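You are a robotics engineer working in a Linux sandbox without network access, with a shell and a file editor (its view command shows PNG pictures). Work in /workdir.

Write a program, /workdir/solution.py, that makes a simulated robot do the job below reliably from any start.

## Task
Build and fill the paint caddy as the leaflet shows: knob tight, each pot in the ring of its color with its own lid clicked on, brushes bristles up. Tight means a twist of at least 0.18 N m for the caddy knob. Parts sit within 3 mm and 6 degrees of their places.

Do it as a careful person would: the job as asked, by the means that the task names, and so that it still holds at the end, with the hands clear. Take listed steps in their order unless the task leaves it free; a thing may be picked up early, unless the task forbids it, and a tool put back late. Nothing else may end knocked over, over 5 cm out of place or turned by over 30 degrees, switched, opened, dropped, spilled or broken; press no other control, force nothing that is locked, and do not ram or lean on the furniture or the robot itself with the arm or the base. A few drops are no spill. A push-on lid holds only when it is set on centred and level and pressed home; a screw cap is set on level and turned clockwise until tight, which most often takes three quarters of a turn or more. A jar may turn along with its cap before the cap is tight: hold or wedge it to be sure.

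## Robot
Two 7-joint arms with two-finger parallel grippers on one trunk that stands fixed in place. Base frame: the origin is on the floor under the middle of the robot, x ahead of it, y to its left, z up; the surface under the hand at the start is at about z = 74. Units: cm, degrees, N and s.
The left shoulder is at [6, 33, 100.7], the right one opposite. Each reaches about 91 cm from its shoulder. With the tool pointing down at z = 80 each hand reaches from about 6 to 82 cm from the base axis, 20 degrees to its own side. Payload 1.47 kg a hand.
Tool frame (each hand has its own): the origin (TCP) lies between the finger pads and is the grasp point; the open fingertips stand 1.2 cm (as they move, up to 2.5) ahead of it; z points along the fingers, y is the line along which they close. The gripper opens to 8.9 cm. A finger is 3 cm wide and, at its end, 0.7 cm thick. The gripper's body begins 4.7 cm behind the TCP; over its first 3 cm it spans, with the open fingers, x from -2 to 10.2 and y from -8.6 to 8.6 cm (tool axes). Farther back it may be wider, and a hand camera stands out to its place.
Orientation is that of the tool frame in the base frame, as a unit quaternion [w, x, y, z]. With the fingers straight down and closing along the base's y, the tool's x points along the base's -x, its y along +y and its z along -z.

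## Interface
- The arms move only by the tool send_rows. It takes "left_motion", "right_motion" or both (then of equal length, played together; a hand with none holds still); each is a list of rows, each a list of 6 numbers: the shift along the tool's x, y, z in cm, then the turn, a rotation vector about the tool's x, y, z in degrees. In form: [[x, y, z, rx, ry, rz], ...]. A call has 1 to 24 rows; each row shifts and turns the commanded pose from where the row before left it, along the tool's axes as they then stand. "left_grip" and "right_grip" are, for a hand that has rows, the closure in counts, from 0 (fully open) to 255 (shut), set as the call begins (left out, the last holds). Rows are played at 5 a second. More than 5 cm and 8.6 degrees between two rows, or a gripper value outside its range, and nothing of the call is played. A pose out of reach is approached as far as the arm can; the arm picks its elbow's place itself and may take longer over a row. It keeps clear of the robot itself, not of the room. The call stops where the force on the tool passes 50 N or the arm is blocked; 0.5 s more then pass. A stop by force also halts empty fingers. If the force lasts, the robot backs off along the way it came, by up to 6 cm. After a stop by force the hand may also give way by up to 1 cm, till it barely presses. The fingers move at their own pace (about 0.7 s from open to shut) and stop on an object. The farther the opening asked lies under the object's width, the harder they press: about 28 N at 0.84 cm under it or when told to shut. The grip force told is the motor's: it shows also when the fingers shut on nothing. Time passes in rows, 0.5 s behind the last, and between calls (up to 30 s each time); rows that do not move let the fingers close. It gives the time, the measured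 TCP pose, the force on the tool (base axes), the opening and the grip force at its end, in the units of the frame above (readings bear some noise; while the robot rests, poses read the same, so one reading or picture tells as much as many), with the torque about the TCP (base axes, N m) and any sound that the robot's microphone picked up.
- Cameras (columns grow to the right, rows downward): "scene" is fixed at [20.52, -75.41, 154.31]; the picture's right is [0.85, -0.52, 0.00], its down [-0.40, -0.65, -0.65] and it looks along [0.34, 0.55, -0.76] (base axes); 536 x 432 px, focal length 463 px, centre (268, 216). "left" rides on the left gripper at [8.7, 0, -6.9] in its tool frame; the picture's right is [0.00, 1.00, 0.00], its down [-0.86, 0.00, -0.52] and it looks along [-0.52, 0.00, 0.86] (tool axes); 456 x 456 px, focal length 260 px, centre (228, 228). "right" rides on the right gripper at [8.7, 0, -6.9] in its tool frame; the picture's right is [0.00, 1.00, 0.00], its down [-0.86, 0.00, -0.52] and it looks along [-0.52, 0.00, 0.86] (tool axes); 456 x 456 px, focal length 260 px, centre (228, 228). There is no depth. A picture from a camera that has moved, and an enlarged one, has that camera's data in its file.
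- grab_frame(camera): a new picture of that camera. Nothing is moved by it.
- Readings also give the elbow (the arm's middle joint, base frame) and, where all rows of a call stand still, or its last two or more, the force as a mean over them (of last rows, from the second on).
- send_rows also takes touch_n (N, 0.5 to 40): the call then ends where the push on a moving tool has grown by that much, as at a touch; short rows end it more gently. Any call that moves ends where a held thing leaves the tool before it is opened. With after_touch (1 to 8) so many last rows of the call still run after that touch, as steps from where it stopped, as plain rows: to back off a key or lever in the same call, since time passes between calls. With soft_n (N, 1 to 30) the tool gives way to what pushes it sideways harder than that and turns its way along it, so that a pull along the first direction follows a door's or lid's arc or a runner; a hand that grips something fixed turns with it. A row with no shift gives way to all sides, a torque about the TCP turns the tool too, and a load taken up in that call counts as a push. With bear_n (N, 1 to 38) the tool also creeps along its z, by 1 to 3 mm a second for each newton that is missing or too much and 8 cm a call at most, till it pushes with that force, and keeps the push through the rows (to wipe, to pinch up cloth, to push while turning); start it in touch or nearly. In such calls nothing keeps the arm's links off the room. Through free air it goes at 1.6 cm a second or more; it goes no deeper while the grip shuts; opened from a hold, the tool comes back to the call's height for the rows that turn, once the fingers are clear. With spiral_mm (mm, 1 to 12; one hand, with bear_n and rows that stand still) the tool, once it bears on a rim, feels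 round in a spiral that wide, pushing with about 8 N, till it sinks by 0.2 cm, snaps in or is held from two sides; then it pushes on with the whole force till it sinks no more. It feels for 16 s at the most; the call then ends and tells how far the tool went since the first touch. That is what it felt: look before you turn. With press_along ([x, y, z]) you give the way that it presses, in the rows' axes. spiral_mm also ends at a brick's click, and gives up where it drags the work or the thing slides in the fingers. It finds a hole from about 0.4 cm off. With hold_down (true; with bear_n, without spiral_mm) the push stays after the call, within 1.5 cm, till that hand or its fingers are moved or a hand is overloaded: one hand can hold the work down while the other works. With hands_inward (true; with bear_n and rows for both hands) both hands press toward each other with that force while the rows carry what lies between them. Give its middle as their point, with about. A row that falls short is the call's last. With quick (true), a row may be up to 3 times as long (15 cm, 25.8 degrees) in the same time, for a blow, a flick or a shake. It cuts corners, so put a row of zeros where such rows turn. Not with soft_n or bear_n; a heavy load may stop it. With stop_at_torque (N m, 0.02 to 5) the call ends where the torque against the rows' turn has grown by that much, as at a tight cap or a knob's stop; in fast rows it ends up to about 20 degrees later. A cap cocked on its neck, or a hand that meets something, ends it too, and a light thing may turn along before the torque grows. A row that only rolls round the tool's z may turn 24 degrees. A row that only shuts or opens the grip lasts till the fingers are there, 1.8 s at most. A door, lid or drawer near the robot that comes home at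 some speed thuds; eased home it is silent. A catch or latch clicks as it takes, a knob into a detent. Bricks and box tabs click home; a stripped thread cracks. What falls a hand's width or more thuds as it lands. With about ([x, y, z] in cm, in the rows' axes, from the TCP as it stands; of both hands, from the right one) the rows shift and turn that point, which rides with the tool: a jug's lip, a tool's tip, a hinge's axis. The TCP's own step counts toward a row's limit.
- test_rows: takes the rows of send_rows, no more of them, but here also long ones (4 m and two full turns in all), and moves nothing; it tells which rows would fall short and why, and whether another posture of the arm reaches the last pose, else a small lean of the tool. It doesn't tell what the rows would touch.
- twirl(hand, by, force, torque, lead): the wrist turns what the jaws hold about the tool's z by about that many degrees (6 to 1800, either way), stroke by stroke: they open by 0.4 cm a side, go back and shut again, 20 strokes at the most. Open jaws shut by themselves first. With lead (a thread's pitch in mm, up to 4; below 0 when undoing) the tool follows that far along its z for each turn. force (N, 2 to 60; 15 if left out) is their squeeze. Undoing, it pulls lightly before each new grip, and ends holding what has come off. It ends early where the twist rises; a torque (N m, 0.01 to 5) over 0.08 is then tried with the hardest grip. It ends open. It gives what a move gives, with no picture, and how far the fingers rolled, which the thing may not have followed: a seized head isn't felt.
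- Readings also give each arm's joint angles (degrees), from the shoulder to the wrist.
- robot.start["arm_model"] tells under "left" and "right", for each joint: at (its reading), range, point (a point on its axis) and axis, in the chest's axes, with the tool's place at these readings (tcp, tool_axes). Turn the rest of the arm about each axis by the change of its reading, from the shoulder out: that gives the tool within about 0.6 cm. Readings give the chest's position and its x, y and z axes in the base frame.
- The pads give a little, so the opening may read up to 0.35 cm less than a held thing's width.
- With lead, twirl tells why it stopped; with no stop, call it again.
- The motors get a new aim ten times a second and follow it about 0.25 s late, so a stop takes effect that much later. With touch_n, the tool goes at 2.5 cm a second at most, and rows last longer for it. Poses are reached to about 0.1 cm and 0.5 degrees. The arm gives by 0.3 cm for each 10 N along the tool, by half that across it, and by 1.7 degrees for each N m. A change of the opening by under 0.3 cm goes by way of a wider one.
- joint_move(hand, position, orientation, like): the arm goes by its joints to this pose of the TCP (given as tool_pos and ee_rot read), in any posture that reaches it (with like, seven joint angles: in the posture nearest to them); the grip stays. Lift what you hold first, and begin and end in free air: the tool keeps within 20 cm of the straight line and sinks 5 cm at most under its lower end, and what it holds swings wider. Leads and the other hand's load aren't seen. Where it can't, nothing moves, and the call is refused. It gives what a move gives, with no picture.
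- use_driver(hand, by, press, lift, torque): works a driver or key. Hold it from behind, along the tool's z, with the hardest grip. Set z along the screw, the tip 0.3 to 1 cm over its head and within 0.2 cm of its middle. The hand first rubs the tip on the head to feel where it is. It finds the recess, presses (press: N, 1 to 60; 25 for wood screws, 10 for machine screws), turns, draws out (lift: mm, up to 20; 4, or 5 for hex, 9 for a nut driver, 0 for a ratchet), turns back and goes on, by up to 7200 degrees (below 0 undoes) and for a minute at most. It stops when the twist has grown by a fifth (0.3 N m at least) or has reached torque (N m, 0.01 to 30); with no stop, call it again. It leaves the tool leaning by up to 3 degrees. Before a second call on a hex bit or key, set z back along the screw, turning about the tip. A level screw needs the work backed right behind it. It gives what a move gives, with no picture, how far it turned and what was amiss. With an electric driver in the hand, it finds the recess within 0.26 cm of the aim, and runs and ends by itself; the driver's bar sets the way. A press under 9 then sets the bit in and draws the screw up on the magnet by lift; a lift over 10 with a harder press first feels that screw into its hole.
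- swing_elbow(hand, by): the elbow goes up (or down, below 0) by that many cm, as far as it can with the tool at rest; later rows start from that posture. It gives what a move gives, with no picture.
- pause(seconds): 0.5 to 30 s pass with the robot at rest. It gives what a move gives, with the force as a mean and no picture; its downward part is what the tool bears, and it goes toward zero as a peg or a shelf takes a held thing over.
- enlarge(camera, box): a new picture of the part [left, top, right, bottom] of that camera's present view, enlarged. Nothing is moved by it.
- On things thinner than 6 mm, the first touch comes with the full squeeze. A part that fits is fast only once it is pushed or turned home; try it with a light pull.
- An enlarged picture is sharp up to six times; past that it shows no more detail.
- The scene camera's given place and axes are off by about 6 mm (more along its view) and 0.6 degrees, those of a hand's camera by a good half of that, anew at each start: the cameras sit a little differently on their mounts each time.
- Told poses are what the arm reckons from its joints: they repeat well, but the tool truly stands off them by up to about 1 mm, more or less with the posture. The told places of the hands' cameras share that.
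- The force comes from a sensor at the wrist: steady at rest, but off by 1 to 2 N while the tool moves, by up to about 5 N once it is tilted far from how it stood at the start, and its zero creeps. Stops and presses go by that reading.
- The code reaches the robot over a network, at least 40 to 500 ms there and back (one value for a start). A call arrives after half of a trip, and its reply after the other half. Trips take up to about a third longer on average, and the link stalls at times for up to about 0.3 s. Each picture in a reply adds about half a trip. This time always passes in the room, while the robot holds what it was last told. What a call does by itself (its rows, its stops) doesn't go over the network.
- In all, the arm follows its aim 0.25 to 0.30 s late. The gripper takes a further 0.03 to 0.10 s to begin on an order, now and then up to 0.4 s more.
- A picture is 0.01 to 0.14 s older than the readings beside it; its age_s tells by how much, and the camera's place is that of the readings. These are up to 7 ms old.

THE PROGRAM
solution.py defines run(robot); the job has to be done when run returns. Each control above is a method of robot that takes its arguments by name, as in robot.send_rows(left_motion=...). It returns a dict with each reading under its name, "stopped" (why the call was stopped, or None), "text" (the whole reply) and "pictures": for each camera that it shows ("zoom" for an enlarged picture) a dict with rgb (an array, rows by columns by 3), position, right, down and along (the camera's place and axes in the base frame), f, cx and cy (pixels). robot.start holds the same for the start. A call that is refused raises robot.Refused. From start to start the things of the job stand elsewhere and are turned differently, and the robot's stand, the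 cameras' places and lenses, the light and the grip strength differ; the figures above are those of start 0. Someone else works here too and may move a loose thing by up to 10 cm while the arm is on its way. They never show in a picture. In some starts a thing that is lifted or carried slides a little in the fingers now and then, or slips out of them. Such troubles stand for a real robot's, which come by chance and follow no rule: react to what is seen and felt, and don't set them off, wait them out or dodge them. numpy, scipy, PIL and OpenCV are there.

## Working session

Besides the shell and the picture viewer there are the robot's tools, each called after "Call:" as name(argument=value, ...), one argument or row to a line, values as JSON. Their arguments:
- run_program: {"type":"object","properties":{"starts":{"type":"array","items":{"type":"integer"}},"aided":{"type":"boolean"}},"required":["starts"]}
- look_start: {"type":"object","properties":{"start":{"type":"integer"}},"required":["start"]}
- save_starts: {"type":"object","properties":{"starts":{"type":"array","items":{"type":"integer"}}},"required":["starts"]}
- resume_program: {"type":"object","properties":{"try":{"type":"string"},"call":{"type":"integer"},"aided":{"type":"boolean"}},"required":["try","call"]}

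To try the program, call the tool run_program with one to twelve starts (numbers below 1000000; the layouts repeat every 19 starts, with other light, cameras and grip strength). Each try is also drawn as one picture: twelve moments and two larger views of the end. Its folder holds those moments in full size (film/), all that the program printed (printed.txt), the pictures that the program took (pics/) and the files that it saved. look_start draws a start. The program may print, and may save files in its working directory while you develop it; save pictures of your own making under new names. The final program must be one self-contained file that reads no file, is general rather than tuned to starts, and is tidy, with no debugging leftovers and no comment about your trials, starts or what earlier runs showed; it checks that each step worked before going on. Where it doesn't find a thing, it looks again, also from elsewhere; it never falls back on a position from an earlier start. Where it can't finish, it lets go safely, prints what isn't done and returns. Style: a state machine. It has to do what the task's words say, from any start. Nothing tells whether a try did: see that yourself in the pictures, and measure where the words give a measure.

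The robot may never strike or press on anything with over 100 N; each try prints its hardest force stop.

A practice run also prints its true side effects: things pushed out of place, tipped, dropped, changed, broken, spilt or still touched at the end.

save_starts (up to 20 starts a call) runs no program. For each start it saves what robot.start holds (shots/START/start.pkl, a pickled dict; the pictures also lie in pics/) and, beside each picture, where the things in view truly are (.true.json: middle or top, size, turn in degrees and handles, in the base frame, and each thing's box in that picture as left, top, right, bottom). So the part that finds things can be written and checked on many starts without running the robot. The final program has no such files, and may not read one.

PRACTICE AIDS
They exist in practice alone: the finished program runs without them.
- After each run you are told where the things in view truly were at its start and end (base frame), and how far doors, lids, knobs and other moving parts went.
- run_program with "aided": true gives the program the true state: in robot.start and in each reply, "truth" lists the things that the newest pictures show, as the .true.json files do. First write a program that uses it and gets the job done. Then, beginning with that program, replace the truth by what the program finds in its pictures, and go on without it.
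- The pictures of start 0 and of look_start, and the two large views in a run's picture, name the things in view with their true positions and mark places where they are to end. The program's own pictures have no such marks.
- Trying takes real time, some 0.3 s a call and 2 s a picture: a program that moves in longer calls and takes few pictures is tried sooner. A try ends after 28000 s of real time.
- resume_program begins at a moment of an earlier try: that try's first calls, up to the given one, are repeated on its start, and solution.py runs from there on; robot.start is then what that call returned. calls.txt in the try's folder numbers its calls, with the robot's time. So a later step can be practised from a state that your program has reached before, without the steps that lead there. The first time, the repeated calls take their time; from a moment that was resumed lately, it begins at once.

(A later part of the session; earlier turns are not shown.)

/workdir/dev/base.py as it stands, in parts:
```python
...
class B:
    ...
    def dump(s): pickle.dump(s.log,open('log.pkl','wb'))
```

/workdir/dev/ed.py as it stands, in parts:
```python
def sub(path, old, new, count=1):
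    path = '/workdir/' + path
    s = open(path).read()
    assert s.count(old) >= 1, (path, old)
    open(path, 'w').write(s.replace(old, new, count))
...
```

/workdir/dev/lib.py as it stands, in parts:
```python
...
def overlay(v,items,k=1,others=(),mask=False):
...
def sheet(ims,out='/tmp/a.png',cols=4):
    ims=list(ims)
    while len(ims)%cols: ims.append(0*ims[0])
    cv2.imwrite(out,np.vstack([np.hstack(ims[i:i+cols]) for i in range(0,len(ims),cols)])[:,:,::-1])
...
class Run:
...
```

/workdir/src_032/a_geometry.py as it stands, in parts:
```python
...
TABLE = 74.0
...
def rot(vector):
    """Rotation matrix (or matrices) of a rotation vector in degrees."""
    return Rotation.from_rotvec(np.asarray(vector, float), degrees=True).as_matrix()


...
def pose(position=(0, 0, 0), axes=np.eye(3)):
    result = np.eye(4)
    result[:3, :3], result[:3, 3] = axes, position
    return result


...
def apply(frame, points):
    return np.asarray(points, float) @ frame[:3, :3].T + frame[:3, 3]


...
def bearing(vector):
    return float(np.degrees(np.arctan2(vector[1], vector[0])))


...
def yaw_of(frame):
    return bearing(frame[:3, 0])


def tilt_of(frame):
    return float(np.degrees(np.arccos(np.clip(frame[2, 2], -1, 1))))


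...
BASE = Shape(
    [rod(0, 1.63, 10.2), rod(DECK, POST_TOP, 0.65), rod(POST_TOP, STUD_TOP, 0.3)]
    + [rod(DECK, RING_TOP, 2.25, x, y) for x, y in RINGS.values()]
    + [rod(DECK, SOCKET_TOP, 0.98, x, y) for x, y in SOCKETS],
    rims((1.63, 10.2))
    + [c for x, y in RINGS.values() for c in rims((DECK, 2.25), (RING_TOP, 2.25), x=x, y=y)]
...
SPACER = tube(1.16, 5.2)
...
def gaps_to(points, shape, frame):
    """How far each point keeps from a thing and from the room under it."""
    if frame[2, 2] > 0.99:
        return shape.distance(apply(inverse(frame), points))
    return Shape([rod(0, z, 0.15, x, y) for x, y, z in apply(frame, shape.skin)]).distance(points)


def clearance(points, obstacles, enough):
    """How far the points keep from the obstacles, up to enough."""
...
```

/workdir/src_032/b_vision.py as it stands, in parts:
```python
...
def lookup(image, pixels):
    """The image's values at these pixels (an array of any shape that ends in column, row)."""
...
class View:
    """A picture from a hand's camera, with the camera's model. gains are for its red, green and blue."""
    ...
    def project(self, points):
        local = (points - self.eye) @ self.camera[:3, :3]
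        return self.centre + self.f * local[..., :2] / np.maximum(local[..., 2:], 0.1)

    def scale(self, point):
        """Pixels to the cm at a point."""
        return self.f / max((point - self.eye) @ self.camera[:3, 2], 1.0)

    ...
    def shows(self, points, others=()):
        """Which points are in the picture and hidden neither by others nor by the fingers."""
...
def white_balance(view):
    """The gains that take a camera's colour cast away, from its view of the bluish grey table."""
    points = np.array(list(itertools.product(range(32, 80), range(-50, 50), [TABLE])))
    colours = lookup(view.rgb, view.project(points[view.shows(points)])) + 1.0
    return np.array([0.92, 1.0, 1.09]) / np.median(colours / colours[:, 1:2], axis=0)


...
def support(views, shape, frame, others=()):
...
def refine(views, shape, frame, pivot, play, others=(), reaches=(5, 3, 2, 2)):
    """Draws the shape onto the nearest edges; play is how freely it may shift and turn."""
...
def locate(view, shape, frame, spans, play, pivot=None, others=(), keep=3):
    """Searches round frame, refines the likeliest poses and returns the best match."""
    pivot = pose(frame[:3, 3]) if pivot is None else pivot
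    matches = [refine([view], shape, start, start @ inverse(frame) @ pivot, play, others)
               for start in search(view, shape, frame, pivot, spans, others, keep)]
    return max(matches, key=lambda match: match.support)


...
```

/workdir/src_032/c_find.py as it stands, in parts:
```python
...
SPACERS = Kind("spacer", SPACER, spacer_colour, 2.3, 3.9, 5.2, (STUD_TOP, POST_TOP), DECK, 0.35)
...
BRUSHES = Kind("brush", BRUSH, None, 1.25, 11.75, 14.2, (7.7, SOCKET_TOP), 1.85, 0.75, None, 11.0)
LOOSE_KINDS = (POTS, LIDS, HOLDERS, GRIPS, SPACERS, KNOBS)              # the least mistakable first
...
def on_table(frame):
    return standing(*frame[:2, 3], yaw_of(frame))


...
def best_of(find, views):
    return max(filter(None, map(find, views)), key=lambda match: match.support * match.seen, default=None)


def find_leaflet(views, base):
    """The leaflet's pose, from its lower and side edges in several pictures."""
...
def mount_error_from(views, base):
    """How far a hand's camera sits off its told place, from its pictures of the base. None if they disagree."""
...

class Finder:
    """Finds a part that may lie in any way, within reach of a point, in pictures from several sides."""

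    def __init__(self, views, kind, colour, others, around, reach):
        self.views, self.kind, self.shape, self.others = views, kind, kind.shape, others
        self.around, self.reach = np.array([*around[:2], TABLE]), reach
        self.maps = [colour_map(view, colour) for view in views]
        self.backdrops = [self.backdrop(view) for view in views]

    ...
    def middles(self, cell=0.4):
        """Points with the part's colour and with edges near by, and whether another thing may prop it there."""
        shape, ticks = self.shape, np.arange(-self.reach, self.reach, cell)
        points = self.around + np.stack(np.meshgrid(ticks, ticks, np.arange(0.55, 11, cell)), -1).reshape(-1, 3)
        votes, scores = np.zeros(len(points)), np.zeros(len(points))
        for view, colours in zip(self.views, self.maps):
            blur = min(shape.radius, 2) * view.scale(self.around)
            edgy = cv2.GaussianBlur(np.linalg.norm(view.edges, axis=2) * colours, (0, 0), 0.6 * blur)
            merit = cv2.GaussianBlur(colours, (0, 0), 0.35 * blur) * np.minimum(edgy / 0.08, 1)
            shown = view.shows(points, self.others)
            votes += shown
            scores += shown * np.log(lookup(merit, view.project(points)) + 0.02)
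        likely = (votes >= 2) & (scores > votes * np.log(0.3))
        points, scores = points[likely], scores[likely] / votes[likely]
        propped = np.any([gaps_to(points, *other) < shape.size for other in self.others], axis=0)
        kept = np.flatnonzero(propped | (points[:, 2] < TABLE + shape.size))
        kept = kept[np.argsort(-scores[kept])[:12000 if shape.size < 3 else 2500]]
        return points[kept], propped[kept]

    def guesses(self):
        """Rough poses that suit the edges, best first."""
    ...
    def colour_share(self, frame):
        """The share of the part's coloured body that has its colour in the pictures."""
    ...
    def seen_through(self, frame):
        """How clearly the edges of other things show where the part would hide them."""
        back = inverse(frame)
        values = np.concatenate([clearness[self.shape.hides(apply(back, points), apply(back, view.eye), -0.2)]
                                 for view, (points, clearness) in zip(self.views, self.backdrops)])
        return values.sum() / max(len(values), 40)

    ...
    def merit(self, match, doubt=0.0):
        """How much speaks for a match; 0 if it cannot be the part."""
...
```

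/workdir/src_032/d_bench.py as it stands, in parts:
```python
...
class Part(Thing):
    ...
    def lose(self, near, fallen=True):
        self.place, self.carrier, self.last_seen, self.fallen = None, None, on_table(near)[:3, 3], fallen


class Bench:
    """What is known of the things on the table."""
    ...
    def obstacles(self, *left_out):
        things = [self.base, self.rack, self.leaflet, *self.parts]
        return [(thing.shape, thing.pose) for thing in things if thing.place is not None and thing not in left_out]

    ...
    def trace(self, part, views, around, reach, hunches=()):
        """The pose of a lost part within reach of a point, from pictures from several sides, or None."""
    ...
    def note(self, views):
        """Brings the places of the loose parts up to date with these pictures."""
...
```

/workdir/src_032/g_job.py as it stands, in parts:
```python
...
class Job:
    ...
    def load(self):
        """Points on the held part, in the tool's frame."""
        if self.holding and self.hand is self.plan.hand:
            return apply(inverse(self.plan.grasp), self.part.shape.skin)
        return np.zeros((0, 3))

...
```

```bash
cd /workdir && cat > dev/g1.py <<'E'
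exec(open('/workdir/dev/lib.py').read())
P='/workdir/runs/032_start166/pics'
def pic(n):
    f=glob.glob(f'{P}/{n:03d}_*.png')[0]; j=json.load(open(f[:-4]+'.json')); j['rgb']=cv2.imread(f)[:,:,::-1]; return j
gains=white_balance(View(pic(4),8.89,np.zeros(6),np.ones(3)))
V=lambda n,m=np.zeros(6):View(pic(n),8.89,m,gains)
cal=[V(n) for n in (46,50,55)]
b=best_of(find_base,cal); base=on_table(b.pose)
err=mount_error_from(cal,base)
m=locate(V(56,err),BASE,base,(0.8,0.8,0,0,0,3),(0.5,0.5,0.07,0.1,0.1,2)); base=m.pose
bench=Bench(); bench.base.place=base
sv=[V(n,err) for n in (10,11,12,15,16,17,20,21,22)]+[V(n) for n in (26,27,28,31,32,33,36,37,38)]
bench.rack.place=on_table(best_of(find_rack,sv).pose); bench.leaflet.place=find_leaflet(sv,base)
bench.note(sv)
part=bench.parts[0]; part.lose(base)
pickle.dump(dict(err=err,gains=gains,things=[(t.place) for t in [bench.base,bench.rack,bench.leaflet]+bench.parts]),open('/tmp/g1.pkl','wb'))
print(err,base[:3,3],yaw_of(base))
E
OMP_NUM_THREADS=1 python3 dev/g1.py
cat > dev/g2.py <<'E'
exec(open('/workdir/dev/lib.py').read())
P='/workdir/runs/032_start166/pics'
def pic(n):
    f=glob.glob(f'{P}/{n:03d}_*.png')[0]; j=json.load(open(f[:-4]+'.json')); j['rgb']=cv2.imread(f)[:,:,::-1]; return j
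S=pickle.load(open('/tmp/g1.pkl','rb'))
V=lambda n:View(pic(n),8.89,S['err'],S['gains'])
bench=Bench()
for t,p in zip([bench.base,bench.rack,bench.leaflet]+bench.parts,S['things']): t.place=p
part=bench.parts[0]; part.lose(bench.base.pose)
E
cat > /tmp/g3.py <<'E'
exec(open('/workdir/dev/g2.py').read())
views=[V(n) for n in (136,140,143)]
# truth fit
best=None
for yaw in range(0,180,10):
    fr=pose((62.4,-0.1,77.9),rot(Z*yaw)@rot(Y*90))@pose(-SPACER.middle)
    m=refine(views,SPACER,fr,pose(apply(fr,SPACER.middle)),(0.5,0.5,0.5,12,12,12),bench.obstacles(),(7,5,3,2,2))
    if best is None or m.support>best.support: best=m
print('true fit',best.support,best.seen,apply(best.pose,SPACER.middle),tilt_of(best.pose),bearing(best.pose[:3,2]))
F=Finder(views,SPACERS,'grey',bench.obstacles(),bench.base.pose[:3,3],16)
print('share',F.colour_share(best.pose),'through',F.seen_through(best.pose),'merit',F.merit(best,0.04))
print('clear',clearance(apply(best.pose,SPACER.skin),F.others,1))
pts,pr=F.middles(); d=np.linalg.norm(pts-apply(best.pose,SPACER.middle),axis=1); print(len(pts),d.min(),d.argmin())
g=F.guesses(); print([round(np.linalg.norm(apply(x,SPACER.middle)-apply(best.pose,SPACER.middle)),1) for x in g])
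r=bench.trace(part,views,bench.base.pose[:3,3],16); print(r)
sheet([overlay(v,[(SPACER,best.pose)],1,bench.obstacles()) for v in views]+[np.repeat((m*255).astype(np.uint8)[...,None],3,2) for m in F.maps],cols=3)
E
OMP_NUM_THREADS=1 python3 /tmp/g3.py
```

```text
[-0.31 -0.03 -0.56 -0.22  0.04  0.01] [63.58 -3.11 74.  ] 78.72422891600024
true fit 0.7879012899507045 0.9750778816199377 [62.28 -0.04 77.91] 88.50956007317423 42.56899257293731
share 0.9986139 through 0.0784274306084685 merit 0.4419781
clear -0.07419527859960606
12000 7.724928183041957 11557
[np.float64(15.2), np.float64(15.2), np.float64(14.7), np.float64(14.7), np.float64(16.5), np.float64(16.1), np.float64(16.5), np.float64(14.5), np.float64(14.5), np.float64(15.5), np.float64(15.6), np.float64(15.2), np.float64(14.7), np.float64(15.7), np.float64(16.2), np.float64(11.9), np.float64(17.3), np.float64(13.8), np.float64(15.6), np.float64(15.1), np.float64(11.2), np.float64(14.1), np.float64(11.1), np.float64(11.4), np.float64(11.9), np.float64(14.5), np.float64(13.8), np.float64(14.5), np.float64(10.6), np.float64(14.6), np.float64(15.3), np.float64(16.4), np.float64(13.2), np.float64(14.0), np.float64(14.4), np.float64(13.3), np.float64(15.4), np.float64(14.1), np.float64(18.1), np.float64(8.6)]
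None
```

```bash
cd /workdir && nproc && cat dev/f3.py | head -30 && cat dev/z_resume.py && cat >> /tmp/g3.py <<'E'
ims=[]
for v in views:
    im=v.rgb.copy()
    for u in v.project(pts).astype(int):
        if 0<=u[0]<456 and 0<=u[1]<456: im[u[1],u[0]]=(0,255,0)
    ims.append(im)
for v,c in zip(views,F.maps):
    blur=min(SPACER.radius,2)*v.scale(F.around)
    edgy = cv2.GaussianBlur(np.linalg.norm(v.edges, axis=2) * c, (0, 0), 0.6 * blur)
    merit = cv2.GaussianBlur(c, (0, 0), 0.35 * blur) * np.minimum(edgy / 0.08, 1)
    print(lookup(merit,v.project(apply(best.pose,SPACER.middle)[None])),(merit>0.99).mean())
    ims.append(np.repeat((merit*255).astype(np.uint8)[...,None],3,2))
sheet(ims,cols=3)
E
OMP_NUM_THREADS=1 python3 /tmp/g3.py | tail -3
```

```text
2
exec(open('/workdir/dev/lib.py').read())
KIND={k.shape:k for k in LOOSE_KINDS+(BRUSHES,)}
def cases(names):
    for name in names:
        r=Run(name); seen=[]
        for f in r.d['fallen'] or []:
            key=(f['shape'],f['colour'],None if f['result'] is None else apply(f['result'],globals()[f['shape']].middle))
            if any(k[:2]==key[:2] and (key[2] is None and k[2] is None or key[2] is not None and k[2] is not None and np.linalg.norm(k[2]-key[2])<4) for k in seen): continue
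            seen.append(key); yield r,f
def truth_at(r,f):
    nm={'LID':f['colour']+' pot lid','POT':f['colour']+' paint pot','BRUSH':'chubby brush','HOLDER':'brush holder','KNOB':'caddy knob','SPACER':'spacer tube','GRIP':'carrying grip'}[f['shape']]
    return [t for n in f['ns'] for t in r.d['truth'][n] if t['name']==nm]
if __name__=='__main__':
  for r,f in cases(sys.argv[1:]):
    shape=globals()[f['shape']]; kind=KIND[shape]; views=[r.view(n) for n in f['ns']]; t0=time.time()
    F=Finder(views,kind,f['colour'],[(globals()[a],b) for a,b in f['others']],f['around'],f.get('reach',16))
    H=f['hunches']; nb=len(H)//25; 
    res=F.best(f.get('berths',H[:25*nb:25]),H); T=truth_at(r,f)
    s=f"{r.name} {f['ns'][0]} {f['shape']} {time.time()-t0:.0f}s "
    if res is None: print(s,None,[(t['centre'],t['tilt']) for t in T][:4],flush=True); continue
    m=apply(res,shape.middle); t=min(T,key=lambda t:np.linalg.norm(t['centre']-m),default=None); M=support(views,shape,res,F.others)
    print(s,m,'tilt',round(tilt_of(res)),'s%.2f v%.2f m%.2f'%(M.support,M.seen,F.merit(M)),'| err',t and (m-t['centre']),t and t['tilt'],flush=True)

import base64 as _b64, zlib as _zl
_A, _B, _GAINS = _pk.loads(_zl.decompress(_b64.b64decode('eJzVWGtAU0cWToAAKkERUUQo+EChimVBLCo6l5eCYICAi3SlGCBwCRAwCYuoUNQiDy+IcllWu+76LqtsBav46OrEF+AqChXRWlBWKgLyWq0iSqH33uTS8kjAguzu/DiTnHvmnO+cmTlnZhLVsjuNGFTDWPburis4eDxuhqlL0DBhqBj3J35PFsZERsfNDwiKEvHnR8ZESMJ4IhEvDse0AkT8oCihWCKKCZLgWTjGoiRxTEMYLBPJwt0YSbgjMxBPxrm4mRvTTc1NbTuOamCsYElcNJ8cpBJii6emyL6rYkw7nMPhrOwmGkXcGBI8MNUxcepf1z06qoqBcl7O9SXdreDG+aUcQYE22Fc5s/7rSk+EE/LyMsGHO6rCzHMJuZB2DfuSf5vCh9OjOhgiA+ln6x/cMek0hVNSxllYJLDhlAV72rsJPWPDxh+P/IyLMJS2NoATMDgEcnV0DOkSOq63Q7oExJq8S3n/3FYOn5guYTkXt0B68DeZc/8ww5iLyPmAlqO/88dcTNFFEKki01SXOCIQe6n8VTNsZ7xNuLEa6auS/uWx+BLbytxoNCAed19Tv7HwGeym2iPYV4mcD2g55SZ/MV16k2yd/VwfCKIbYyhhzLeTj1GAgQ4fLTc4RllviIwExgbdbNCxsRbsnuW7Y3ZQQz+Mcj6g5QZDJ4t7K9i7h2zTRwTjM5ltOBhGWm4wjLRt2VybjwhGFUq2Bhzrs94sim1ybxtI7eR8QMvR362ppnjLjOR6/AJt2t14rhUWHYwcr3da2qNzZ8C+9ELXqYicD2k5+rsVhZHdDyM91yOJcRJ0WVFd3wKz1bMuxWeW9WCgMcr5gJbrgxEZjTh2ynNOnoK5lvNBZ5/cJJ/rUcEojw/IHDiO0szeceyxOZpxlK8zUNFnPWbIMVb0Xo89321GeD1yfmM5jG1KwErnKC6HN5+wph1b79APZy+5kSmH72vbyNK47pAg/re2zUhipGX7jo7FtVvmpCme6md+Uz946rlCqsg21b3fqaZ3jaKpVrRraNOjEUZZGEz6YFAgN4Bt2VIY7BQix8gcBkaG+v8DRuR/HmOiyahh5GMs/gaJiEdeRsm7qVoITyzBUzH1EF5EBF9I/BoTQXACxHziT3+HVJMod/Q3+JweW1Xlg6y1/P5InLmpVOYG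FyHNYJpiviSQFxQuxs0xjShhAMrnBROKNXkSCT8yWiLG3ZgxhG00PxUtSEVPKrZiPWayU4cDFwnkTjbMbnNAfm0FPWeOnk9Fvxmqrjcfc/3HmXghbNWKmU2Gxkp1pQyii6ElRdkfOCGXN7TZlGSnwwF1qQwNl0lupk2eEQfpnK2z3yDcelg+NuVfkMSWuCLpLW6MvQVaw9J1V+XWlpSjzsgzh7pLtxw1B9Y1RB/1WLF11nudkdKpjxv9Tw1P110bjfpTxVzE6VR6M9NowbB8fDVDxeNvu5Yj2mc3fJm66MNh6TKfKFzacdYZ0Z/etf/QciAdXBenh80Y2rLboGPIYUhdkKqMp3+ebbxMqYnBdDV7LB/XmOuCILd5jBwHo/cBd1169R6/Ex5I+pH0OTcqbfuYUJYsn1t/3vbKqQGYnlvhzT5YC8bVWbvbCP2g9OqiLw1TPJDFB5ibVQi+7Rj/1+1ODTDPN7+7aEYoLFlVohtsZild9xPD3ckOhfMCljnWtPoAL/+Fhi+7WyFmkJAHMV9kKMmSQEY5q6o0BsNl8zH1yKgYoYR6HOwfEnVZKC2v+Bx4dHjVGRBQbbCr/VguYJnZoh0JV4BO89nDmklFYBNcm353ohSEV1R3i+pzKQcUa8ufaGpXp/Y1TNul8+nxw/ngVvWFz5kzK4FWvt7CTfYlYCnaEuiTVAIaY8sL0m6egaQ2om6Iw/mxCnD+MnVwwY+5XcTtIhA5OKGswAtsneFqeaPWBiSWnNFLDCyDvKT7qdkFXrCq9Bok5RZenxLqhZpC5IIzu4l1Dmx9PqUZ1tnASHee6sK1puAt+OEBeVth7D97ct+1PUOqc8rwaV4XaHcS+nT+5P1hbRMXaBs/cKtM8oOMksaSup03wT3jmADeCy48fHJC5k+EnMq2LfvuO3vCxEWv8+6lF4MKrddxalv8ANM6wIO/yhMI7hWHk/oYNcsPBadnDfKqIsPHx9RQnjCYKIOYWjRPJMHd2JgGGhURHCYMxVMIXgRPSD0cqwVFEcUZVcPUxUG8CJ4Iz8LRCb3feNFJ/V94HTW3W8UbNU1RR/DthJTAnslguLEFCNkxMVaoiCeOVnpY8eckYDu2tYLwba81opzSLvp1rUwwWFxEOHf8rZbQHapJTrItvefCQwVl8cQkws2zuo8s+cQbMqJXSr/9LgEILDLWTyXkn6ahrFtHvcG8TKsJadtaIaLy6uqdjzSGtP+I9SYhY/NbDlVd/8kqLD/vjPTVS/9CJGZv5/rKc/QA9qluiPcQjEVMVxBfKc7Av3919HH8fbgi3ep2eGZzvzudnA9oOfr7YM9e73IZwTSCeCJRGF+EE2knZjuOqbtyvJ25PuRCQ1UG2dVfTHpYtz45AzwqDn49mVjtOW+88cJVBiDiRKTGm0pPxMtg7FuCD6cXNhaQcjlda5y+fdi27BFLo9zc30DK9Mm5mrunZVlVxF7f8f4GMGP14p/IXb3bGAmJe4cL3zSSzCCJOXW5sqToxxRdRlFnirpT1Juin1CUR1G05yEjmiSxFDOBokkkA6N+ZlGH+b0UPUDRXOrojP5DdmjuOQycVnBIgAr4RQqqdKmCQ1CFAj3fK+A/VqCnQQG/TYGedgX8rnc6GQjUiYQzsMcC9gCflCvTo0YIjMluNAqzYBZhiZhvgRnRC+YThC+wkrMWkiCUbJctzbP1yeL2fB1T58pGLrhcePtfLCsXyOhqFJ01vwYy5up9unEzF1pb1vmScgv0X4i3znaANU1/sc+xvgTud5z7oWieC7ipz05MsHAADXau06giqJnDdJ15eGhFRp7v6ezvQHQpAkeCEh4LnEmnOCTpVRwEHoN4tr7m4dxlyS2gVrxj+cV4exDyna4e9tEdmOgozmlXKQPVYyXF5y084B+f15fWEQlh0uoyXduTYsjI31l7gpEFmtZ2XEgm5NcsWblW8FIM2JpSHdPkFmjiGlH18HcqQ0oEgt+TuP1I4k+SdSQJJvFTiY0qnBH8kIFKB300He/ZwniiTReENvBjuX5Luwud0EVhoaiy0Zs3ke1Fz+ivXG0Xl7BbqNExyfj8nwHyxSAF')))
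_run0 = run
class _Started:
    def __init__(s, r):
        s.r = r; s.Refused = r.Refused; s.start = dict(r.start); s.start['pictures'] = {h: r.grab_frame(camera=h)['pictures'][h] for h in ('left', 'right')}
    def __getattr__(s, n): return getattr(s.r, n)
def run(robot):
    _run0(_Started(robot))
def MAIN(j):
    first = j.robot.start['time_s'] < 975
    _restore(j, (_A if first else _B)[1])
    for h in j.hands: h.gains = _GAINS[h.name]
    if first: j.run(State.ALIGN)
    else: j.run(j.setback(Trouble('resumed')))
[1.] 0.47340046937519237
[1.] 0.505083294859957
[1.] 0.4300986842105263
```

View /tmp/a.png

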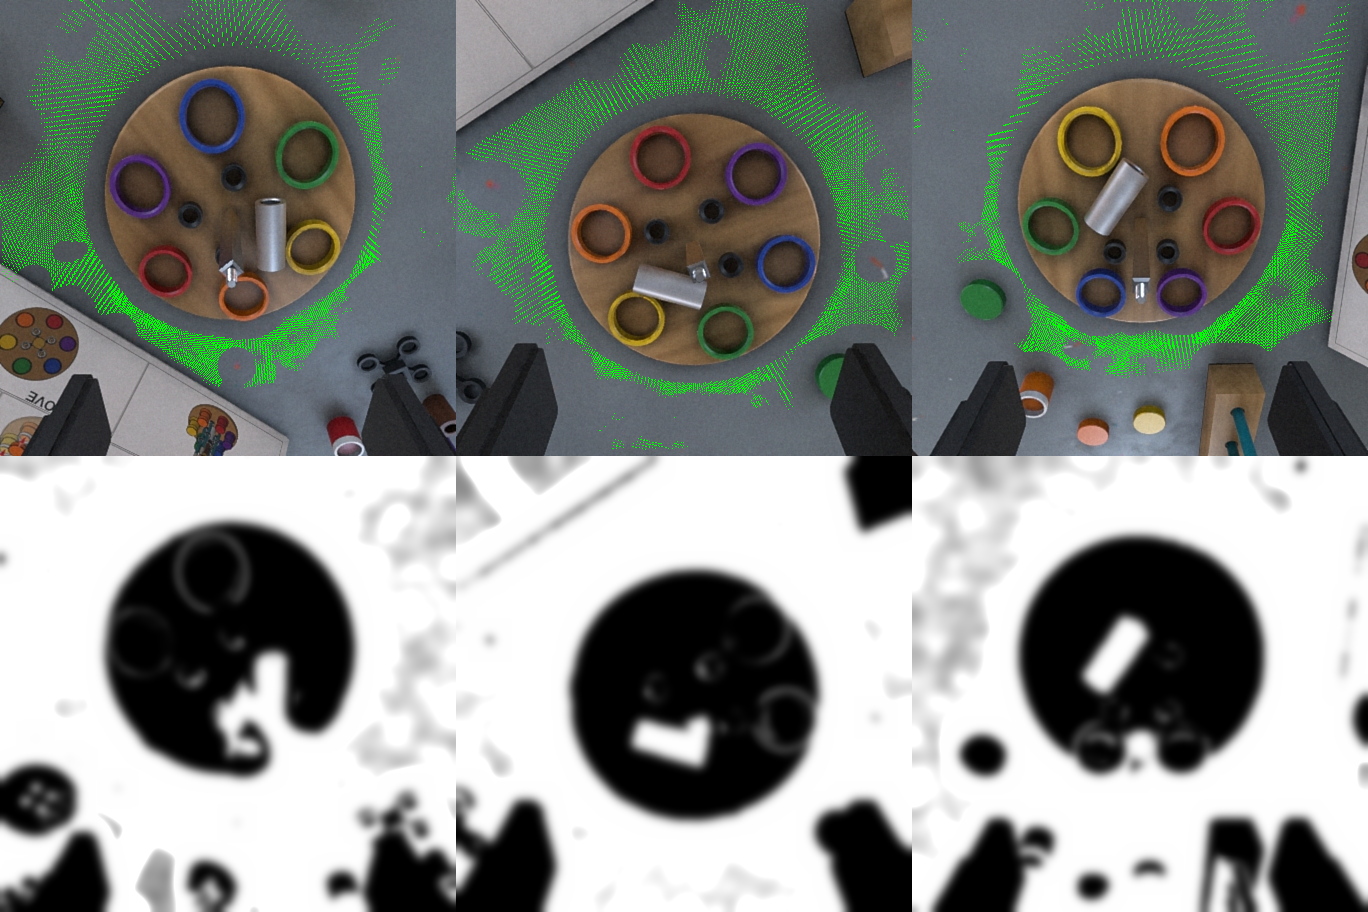

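```bash
cd /workdir && cat > dev/g4.py <<'E'
exec(open('/workdir/dev/g2.py').read())
KIND={k.shape:k for k in LOOSE_KINDS+(BRUSHES,)}
def variants(self, cell=0.4):
    shape, ticks = self.shape, np.arange(-self.reach, self.reach, cell)
    points = self.around + np.stack(np.meshgrid(ticks, ticks, np.arange(0.55, 11, cell)), -1).reshape(-1, 3)
    shown=[view.shows(points, self.others) for view in self.views]; votes=np.sum(shown,0)
    pix=[view.project(points) for view in self.views]
    out={}
    for name in ('old','sub','cube'):
        scores=np.zeros(len(points))
        for view, colours,s,p in zip(self.views, self.maps,shown,pix):
            blur = min(shape.radius, 2) * view.scale(self.around); st=np.linalg.norm(view.edges, axis=2)
            st={'old':st,'sub':np.maximum(st-2*np.median(st),0),'cube':st*(st>0.5)}[name]
            edgy = cv2.GaussianBlur(st * colours, (0, 0), 0.6 * blur)
            merit = cv2.GaussianBlur(colours, (0, 0), 0.35 * blur) * np.minimum(edgy / 0.08, 1)
            scores += s * np.log(lookup(merit, p) + 0.02)
        likely = (votes >= 2) & (scores > votes * np.log(0.3))
        pts, sc = points[likely], scores[likely] / votes[likely]
        propped = np.any([gaps_to(pts, *other) < shape.size for other in self.others], axis=0)
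        kept = np.flatnonzero(propped | (pts[:, 2] < TABLE + shape.size))
        out[name]=pts[kept[np.argsort(-sc[kept])]]
    return out
def report(tag,F,m):
    s=''
    for k,p in variants(F).items():
        i=np.flatnonzero(np.linalg.norm(p-m,axis=1)<0.45)
        s+=f' | {k} {i[0] if len(i) else None}/{len(p)}'
    print(tag,s,flush=True)
if __name__=='__main__':
  if sys.argv[1]=='0':
    report('166b',Finder([V(n) for n in (136,140,143)],SPACERS,'grey',bench.obstacles(),bench.base.pose[:3,3],16),np.array([62.28,-0.04,77.91]))
  runs=sorted(os.path.basename(os.path.dirname(f)) for f in glob.glob('/workdir/runs/*/log.pkl'))
  for name in runs[int(sys.argv[1])::2]:
    try: r=Run(name)
    except Exception as e: continue
    L=r.d.get('fallen') or []
    for a,b in zip(L,L[1:]):
        if 'berths' not in a or a.get('reach')!=16 or b.get('reach')!=3 or b['result'] is None: continue
        shape=globals()[a['shape']]
        F=Finder([r.view(n) for n in a['ns']],KIND[shape],a['colour'],[(globals()[x],y) for x,y in a['others']],a['around'],16)
        report(f"{name} {a['ns'][0]} {a['shape']} {a['colour']}",F,apply(b['result'],shape.middle))
E
(OMP_NUM_THREADS=1 timeout 550 python3 dev/g4.py 0 > /tmp/g4_0.txt 2>&1 & OMP_NUM_THREADS=1 timeout 550 python3 dev/g4.py 1 > /tmp/g4_1.txt 2>&1; wait); cat /tmp/g4_0.txt /tmp/g4_1.txt | sort -k3,3
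```

```text
019_start5 140 BRUSH teal  | old 3/698 | sub 3/686 | cube 3/698
019_start5 179 BRUSH teal  | old 38/714 | sub 38/706 | cube 38/714
019_start5 212 BRUSH teal  | old 27/799 | sub 27/788 | cube 27/799
019_start5 270 BRUSH teal  | old 12/494 | sub 12/483 | cube 12/494
019_start5 303 BRUSH teal  | old 2/586 | sub 2/571 | cube 2/586
019_start5 358 BRUSH teal  | old 5/813 | sub 5/801 | cube 5/813
019_start5 393 BRUSH teal  | old 7/822 | sub 7/818 | cube 7/822
019_start5 426 BRUSH teal  | old 18/655 | sub 18/652 | cube 18/655
019_start5 465 BRUSH teal  | old 11/833 | sub 11/830 | cube 11/833
020_start5 317 BRUSH teal  | old 16/553 | sub 16/549 | cube 16/553
020_start5 353 BRUSH teal  | old 0/695 | sub 0/677 | cube 0/695
020_start5 420 BRUSH teal  | old 0/455 | sub 0/450 | cube 0/455
020_start5 445 BRUSH teal  | old 8/766 | sub 8/759 | cube 8/765
020_start5 483 BRUSH teal  | old 37/692 | sub 37/689 | cube 37/692
020_start5 554 BRUSH teal  | old 16/75 | sub 16/70 | cube 16/75
020_start5 583 BRUSH teal  | old None/12 | sub None/12 | cube None/12
021_start0 310 BRUSH teal  | old 1/315 | sub 1/313 | cube 1/315
021_start0 331 BRUSH teal  | old 7/616 | sub 7/612 | cube 7/616
021_start0 366 BRUSH teal  | old 16/606 | sub 16/601 | cube 16/606
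021_start0 415 BRUSH teal  | old None/8 | sub None/4 | cube None/8
027_start131 544 BRUSH teal  | old 71/829 | sub 71/822 | cube 71/829
027_start131 581 BRUSH teal  | old 11/1070 | sub 11/1065 | cube 11/1070
020_start3 310 GRIP brown  | old 1270/13908 | sub 1270/13841 | cube 1270/13908
020_start3 343 GRIP brown  | old 100/13757 | sub 346/13702 | cube 100/13757
020_start3 367 GRIP brown  | old 126/8788 | sub 176/8761 | cube 126/8779
020_start3 392 GRIP brown  | old 179/8845 | sub 179/8821 | cube 179/8841
020_start3 413 GRIP brown  | old 276/8840 | sub 276/8809 | cube 276/8834
020_start3 435 GRIP brown  | old 359/8897 | sub 357/8860 | cube 359/8891
020_start3 460 GRIP brown  | old 402/8934 | sub 400/8904 | cube 402/8930
020_start3 485 GRIP brown  | old 187/8962 | sub 186/8925 | cube 187/8950
020_start3 506 GRIP brown  | old 170/8967 | sub 169/8934 | cube 170/8963
020_start3 528 GRIP brown  | old 169/8905 | sub 168/8874 | cube 169/8900
020_start3 553 GRIP brown  | old 175/8939 | sub 174/8910 | cube 175/8929
022_start100 153 GRIP brown  | old 49/8255 | sub 49/8231 | cube 49/8254
024_start119 122 GRIP brown  | old 1102/8405 | sub 1102/8391 | cube 1102/8405
024_start123 168 GRIP brown  | old 1206/3584 | sub 1206/3557 | cube 1206/3579
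031_start160 159 GRIP brown  | old 257/2180 | sub 87/1866 | cube 134/1995
019_start3 137 HOLDER black  | old 580/10963 | sub 577/10254 | cube 579/10594
019_start3 228 HOLDER black  | old 352/10702 | sub 352/10576 | cube 347/10432
020_start3 115 HOLDER black  | old None/8994 | sub None/8249 | cube None/8705
020_start3 157 HOLDER black  | old 279/9591 | sub 279/8937 | cube 279/9552
020_start3 207 HOLDER black  | old 917/9300 | sub 917/8806 | cube 917/9025
020_start3 248 HOLDER black  | old 251/10585 | sub 251/9894 | cube 251/10518
021_start56 96 HOLDER black  | old 750/15581 | sub 538/13990 | cube 557/14908
022_start100 102 HOLDER black  | old 917/4699 | sub 917/4626 | cube 917/4662
024_start120 92 HOLDER black  | old 13/8857 | sub 13/8763 | cube 13/8728
019_start3 329 KNOB gold  | old 4/2548 | sub 4/2455 | cube 4/2518
019_start3 391 KNOB gold  | old None/2292 | sub None/2247 | cube None/2291
022_start104 173 KNOB gold  | old 3/296 | sub 3/296 | cube 3/296
022_start104 204 KNOB gold  | old 6/659 | sub 6/659 | cube 6/659
023_start118 152 KNOB gold  | old 0/1153 | sub 0/1106 | cube 0/1143
023_start118 185 KNOB gold  | old 0/1142 | sub 0/1096 | cube 0/1127
023_start118 223 KNOB gold  | old 1/241 | sub 1/241 | cube 1/241
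024_start127 168 KNOB gold  | old 1/258 | sub 1/258 | cube 1/258
020_start0 158 LID blue  | old 0/516 | sub 0/516 | cube 0/516
020_start0 245 LID yellow  | old None/1140 | sub None/756 | cube None/771
020_start0 285 LID red  | old 0/452 | sub 0/452 | cube 0/452
020_start0 364 LID yellow  | old 0/1271 | sub 0/1055 | cube 0/1134
020_start0 401 LID yellow  | old 0/1870 | sub 0/1185 | cube 0/1282
020_start0 422 LID yellow  | old 0/1640 | sub 0/1147 | cube 0/1246
020_start0 441 LID yellow  | old 0/1749 | sub 0/1167 | cube 0/1276
020_start4 263 LID green  | old 0/1107 | sub 41/879 | cube 0/1058
020_start4 301 LID green  | old 0/1095 | sub 129/840 | cube 32/1021
020_start4 360 LID yellow  | old 0/2222 | sub 0/2126 | cube 0/2201
020_start4 464 LID blue  | old None/939 | sub None/889 | cube None/939
020_start4 508 LID blue  | old 1/830 | sub 1/793 | cube 1/830
020_start4 542 LID blue  | old 0/804 | sub 0/757 | cube 0/804
020_start4 569 LID blue  | old None/797 | sub None/767 | cube None/796
020_start4 592 LID blue  | old 0/818 | sub 0/785 | cube 0/817
020_start4 618 LID blue  | old 0/795 | sub 0/773 | cube 0/794
020_start4 645 LID blue  | old 2/788 | sub 2/750 | cube 2/788
020_start4 688 LID orange  | old 6/9108 | sub 6/8427 | cube 6/8890
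021_start0 198 LID red  | old 0/448 | sub 0/418 | cube 0/447
022_start100 413 LID yellow  | old 0/1697 | sub 0/740 | cube 0/1045
022_start102 766 LID green  | old 125/935 | sub 126/766 | cube 92/894
022_start102 851 LID green  | old 0/1084 | sub 95/821 | cube 43/982
022_start104 684 LID green  | old 0/1086 | sub 95/889 | cube 0/1037
022_start104 769 LID green  | old 0/1091 | sub 99/892 | cube 0/1041
023_start112 458 LID red  | old 0/1045 | sub 0/1038 | cube 0/1045
023_start117 443 LID orange  | old 0/2938 | sub 0/2929 | cube 0/2937
024_start122 494 LID red  | old 0/1076 | sub 0/1072 | cube 0/1076
027_start129 423 LID purple  | old 0/987 | sub 53/909 | cube 45/974
031_start159 395 LID yellow  | old 0/3351 | sub 0/1971 | cube 0/2361
019_start4 131 POT green  | old 106/1005 | sub 71/956 | cube 104/1000
019_start4 163 POT green  | old 167/1043 | sub 125/986 | cube 165/1036
019_start4 221 POT yellow  | old 60/3152 | sub 56/2631 | cube 60/2861
019_start4 256 POT yellow  | old 2/1072 | sub 2/1072 | cube 2/1072
019_start4 295 POT yellow  | old 1/538 | sub 1/538 | cube 1/538
019_start4 362 POT blue  | old 4/855 | sub 4/838 | cube 4/855
019_start4 416 POT orange  | old 3703/11093 | sub 2813/9021 | cube 3417/10188
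019_start4 92 POT green  | old None/329 | sub None/327 | cube None/329
021_start0 120 POT yellow  | old 1/388 | sub 1/388 | cube 1/388
021_start0 78 POT yellow  | old 18/1743 | sub 13/1708 | cube 18/1742
021_start56 252 POT blue  | old 1/447 | sub 1/447 | cube 1/447
022_start102 165 POT green  | old 40/835 | sub 33/757 | cube 40/813
022_start102 203 POT yellow  | old 15/643 | sub 15/506 | cube 15/566
022_start102 327 POT purple  | old 1/764 | sub 1/764 | cube 1/764
022_start102 373 POT green  | old 11/940 | sub 11/932 | cube 11/940
022_start102 408 POT green  | old 16/565 | sub 16/556 | cube 16/565
022_start102 446 POT green  | old 108/1004 | sub 32/918 | cube 56/979
023_start118 304 POT yellow  | old 15/2247 | sub 15/2068 | cube 15/2207
024_start120 242 POT blue  | old 2/419 | sub 2/419 | cube 2/419
024_start122 244 POT orange  | old 4658/8639 | sub 4656/8435 | cube 4658/8625
031_start155 242 POT blue  | old 1/706 | sub 1/706 | cube 1/706
031_start159 287 POT red  | old 1/992 | sub 1/992 | cube 1/992
020_start3 71 SPACER grey  | old None/33819 | sub None/16790 | cube None/17803
022_start109 105 SPACER grey  | old 33969/35740 | sub 7898/13515 | cube 8369/13673
031_start155 84 SPACER grey  | old 19392/33025 | sub 788/11897 | cube 1000/12238
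166b  | old 17112/32388 | sub 117/11570 | cube 213/12333
```

```bash
cd /workdir && python3 - <<'E'
exec(open('dev/ed.py').read())
sub('src/c_find.py','''            edgy = cv2.GaussianBlur(np.linalg.norm(view.edges, axis=2) * colours, (0, 0), 0.6 * blur)
''','''            edgy = cv2.GaussianBlur((np.linalg.norm(view.edges, axis=2) > 0.5) * colours, (0, 0), 0.6 * blur)
''')
sub('src/c_find.py','[:12000 if shape.size < 3 else 2500]','[:20000 if shape.size < 3 else 2500]')
sub('src/c_find.py',"Points with the part's colour and with edges near by, and","Points with the part's colour and clear edges near by, and")
E
cat > /tmp/g5.py <<'E'
exec(open('/workdir/dev/g2.py').read())
print({k.name:round(k.shape.size,2) for k in LOOSE_KINDS})
for ns,c in (((136,140,143),bench.base.pose[:3,3]),((96,101,105),np.array([72,14,74.]))):
    t0=time.time(); views=[V(n) for n in ns]
    r=bench.trace(part,views,c,16); print(ns, None if r is None else (apply(r,SPACER.middle),tilt_of(r)),time.time()-t0)
E
OMP_NUM_THREADS=1 python3 /tmp/g5.py
cat > dev/g6.py <<'E'
exec(open('/workdir/dev/f3.py').read().split("if __name__")[0])
runs=sorted((os.path.basename(os.path.dirname(f)) for f in glob.glob('/workdir/runs/*/log.pkl')),reverse=True)
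for name in runs[int(sys.argv[1])::2]:
  if name<'022': continue
  try: r=Run(name)
  except Exception as e: continue
  for f in r.d.get('fallen') or []:
    if 'berths' not in f: continue
    shape=globals()[f['shape']]; kind=KIND[shape]; views=[r.view(n) for n in f['ns']]; t0=time.time()
    F=Finder(views,kind,f['colour'],[(globals()[a],b) for a,b in f['others']],f['around'],f.get('reach',16))
    res=F.best(f['berths'],f['hunches']); d=lambda p: None if p is None else (apply(p,shape.middle).round(1).tolist(),round(tilt_of(p)),round(support(views,shape,p,F.others).support,2))
    a,b=f['result'],res
    same=(a is None)==(b is None) and (a is None or np.linalg.norm(apply(a,shape.middle)-apply(b,shape.middle))<0.25 and (abs(tilt_of(a)-tilt_of(b))<6 or shape.reversible and abs(180-tilt_of(a)-tilt_of(b))<6))
    print('same' if same else 'DIFF',name,f['shape'],f['ns'][0],len(views),'old',d(a),'new',d(b),'%.0fs'%(time.time()-t0),flush=True)
E
(OMP_NUM_THREADS=1 timeout 540 python3 dev/g6.py 0 > /tmp/g6_0.txt 2>&1 & OMP_NUM_THREADS=1 timeout 540 python3 dev/g6.py 1 > /tmp/g6_1.txt 2>&1; wait); cat /tmp/g6_?.txt | grep -c same; cat /tmp/g6_?.txt | grep -v '^same'; grep -h SPACER /tmp/g6_?.txt
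```

```text
{'pot': np.float64(2.62), 'lid': np.float64(2.12), 'brush holder': np.float64(4.41), 'carrying grip': np.float64(2.42), 'spacer': np.float64(2.85), 'knob': np.float64(1.92)}
(136, 140, 143) (array([62.28, -0.04, 77.88]), 91.44982134336045) 7.095834016799927
(96, 101, 105) (array([74.32, 14.67, 75.15]), 92.03226154098432) 9.916675090789795
80
DIFF 031_start155 SPACER 73 3 old None new ([46.4, -12.1, 75.2], 90, 0.78) 8s
DIFF 023_start118 KNOB 152 3 old ([63.9, 20.0, 75.2], 0, 0.68) new ([63.9, 20.1, 75.4], 80, 0.7) 6s
DIFF 023_start118 KNOB 152 6 old ([63.9, 20.0, 75.2], 0, 0.55) new ([63.9, 20.1, 75.4], 78, 0.72) 8s
DIFF 023_start116 POT 366 3 old None new ([56.6, -29.8, 75.8], 168, 0.56) 4s
DIFF 031_start155 SPACER 73 3 old None new ([46.4, -12.1, 75.2], 90, 0.78) 8s
same 031_start155 SPACER 84 3 old ([46.4, -12.1, 75.2], 90, 0.8) new ([46.4, -12.1, 75.2], 90, 0.8) 6s
same 031_start155 SPACER 84 6 old ([46.5, -12.0, 75.1], 90, 0.79) new ([46.5, -12.0, 75.1], 90, 0.79) 4s
same 022_start109 SPACER 105 3 old ([42.8, 2.8, 76.6], 0, 0.85) new ([42.8, 2.8, 76.6], 180, 0.85) 8s
same 022_start109 SPACER 105 6 old ([42.8, 2.8, 76.5], 0, 0.79) new ([42.8, 2.8, 76.5], 0, 0.79) 7s
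```

```bash
cd /workdir && ls -d src_0* keep/* ; cat > /tmp/g7.py <<'E'
exec(open('/workdir/dev/f3.py').read().split("if __name__")[0])
import glob
old=glob.glob('/workdir/**/src_032/c_find.py',recursive=True)[0]
src=open(old).read(); ns=dict(globals()); exec(src[src.index('class Finder'):],ns)
for name,n in (('023_start116',366),('023_start118',152)):
  r=Run(name)
  for f in r.d['fallen']:
    if f['ns'][0]!=n: continue
    shape=globals()[f['shape']]; kind=KIND[shape]; views=[r.view(n) for n in f['ns']]
    for tag,C in (('032',ns['Finder']),('new',Finder)):
        F=C(views,kind,f['colour'],[(globals()[a],b) for a,b in f['others']],f['around'],f.get('reach',16)); p=F.best(f['berths'],f['hunches'])
        print(name,f['colour'],tag,None if p is None else (apply(p,shape.middle).round(1).tolist(),round(tilt_of(p)),round(F.merit(support(views,shape,p,F.others)),2)))
E
OMP_NUM_THREADS=1 python3 /tmp/g7.py; cat dev/build.sh; sh dev/build.sh dev/z_debug.py
```

```text
keep/solution_030.py
keep/solution_032.py
src_020
src_021
src_023
src_024
src_027
src_029
src_032
023_start116 green 032 ([56.6, -29.8, 75.8], 168, np.float32(0.16))
023_start116 green new ([56.6, -29.8, 75.8], 168, np.float32(0.16))
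023_start118 gold 032 ([63.9, 20.1, 75.4], 80, np.float32(0.4))
023_start118 gold new ([63.9, 20.1, 75.4], 80, np.float32(0.4))
023_start118 gold 032 ([63.9, 20.1, 75.4], 78, np.float32(0.42))
023_start118 gold new ([63.9, 20.1, 75.4], 78, np.float32(0.42))
#!/bin/sh
cd /workdir && cat src/[a-y]_*.py "$@" > solution.py && python3 -c "import ast;ast.parse(open('solution.py').read())" && wc -l solution.py
2441 solution.py
```

Call:
run_program(
  starts=[166],
)

```text
start 166: the program ran to its end; ended at 1419 s after 605 calls; force stops 0; side effects: none; picture: runs/033_start166/film.png
truly, at the start (base frame, cm): caddy base middle [63.7, -3.1, 81.0], turned 79.0 degrees; red paint pot middle [76.2, 24.9, 75.9], turned 48.0 degrees; orange paint pot middle [48.0, -20.2, 75.9], turned 123.0 degrees; yellow paint pot middle [46.5, 14.0, 75.9], turned 173.0 degrees; green paint pot middle [54.5, 44.6, 75.9], turned 7.0 degrees; blue paint pot middle [56.3, 34.0, 75.9], turned -147.0 degrees; purple paint pot middle [70.7, 37.4, 75.9], turned -84.0 degrees; spacer tube middle [77.5, 12.8, 76.6], turned 167.0 degrees; brush holder middle [65.9, 22.2, 74.9], turned -110.0 degrees; carrying grip middle [66.3, 30.6, 76.0], turned 28.0 degrees; chubby brush middle [69.9, -24.4, 83.1], turned 80.0 degrees; chubby brush middle [68.9, -29.8, 83.1], turned 150.0 degrees; chubby brush middle [67.9, -35.3, 83.1], turned -140.0 degrees; chubby brush middle [66.9, -40.7, 83.1], turned -70.0 degrees; red pot lid middle [49.4, -39.9, 74.6], turned 151.0 degrees; orange pot lid middle [52.0, -29.6, 74.6], turned -52.0 degrees
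truly, at the end (base frame, cm): caddy base middle [63.7, -3.1, 81.0], turned 79.0 degrees; red paint pot middle [70.9, -4.5, 77.7], turned 15.0 degrees; orange paint pot middle [68.6, 2.4, 77.7], turned 102.0 degrees; yellow paint pot middle [61.4, 3.8, 77.7], turned -136.0 degrees; green paint pot middle [56.6, -1.7, 77.7], turned -49.0 degrees; blue paint pot middle [58.9, -8.6, 77.7], turned 127.0 degrees; purple paint pot middle [66.1, -9.9, 77.7], turned -126.0 degrees; spacer tube middle [63.6, -3.1, 78.4], turned 134.0 degrees; brush holder middle [63.7, -3.1, 81.9], turned 169.0 degrees; carrying grip middle [63.7, -3.1, 84.8], turned -4.0 degrees; chubby brush middle [66.4, -1.2, 84.3], turned 65.0 degrees; chubby brush middle [65.5, -5.8, 84.3], turned 59.0 degrees; chubby brush middle [62.0, -0.4, 84.3], turned 114.0 degrees; chubby brush middle [61.1, -4.9, 84.3], turned -33.0 degrees; red pot lid middle [70.9, -4.5, 79.5], turned -84.0 degrees; orange pot lid middle [68.6, 2.4, 79.5], turned 178.0 degrees
Trouble: the yellow lid has slipped out
The caddy is built and filled.
```

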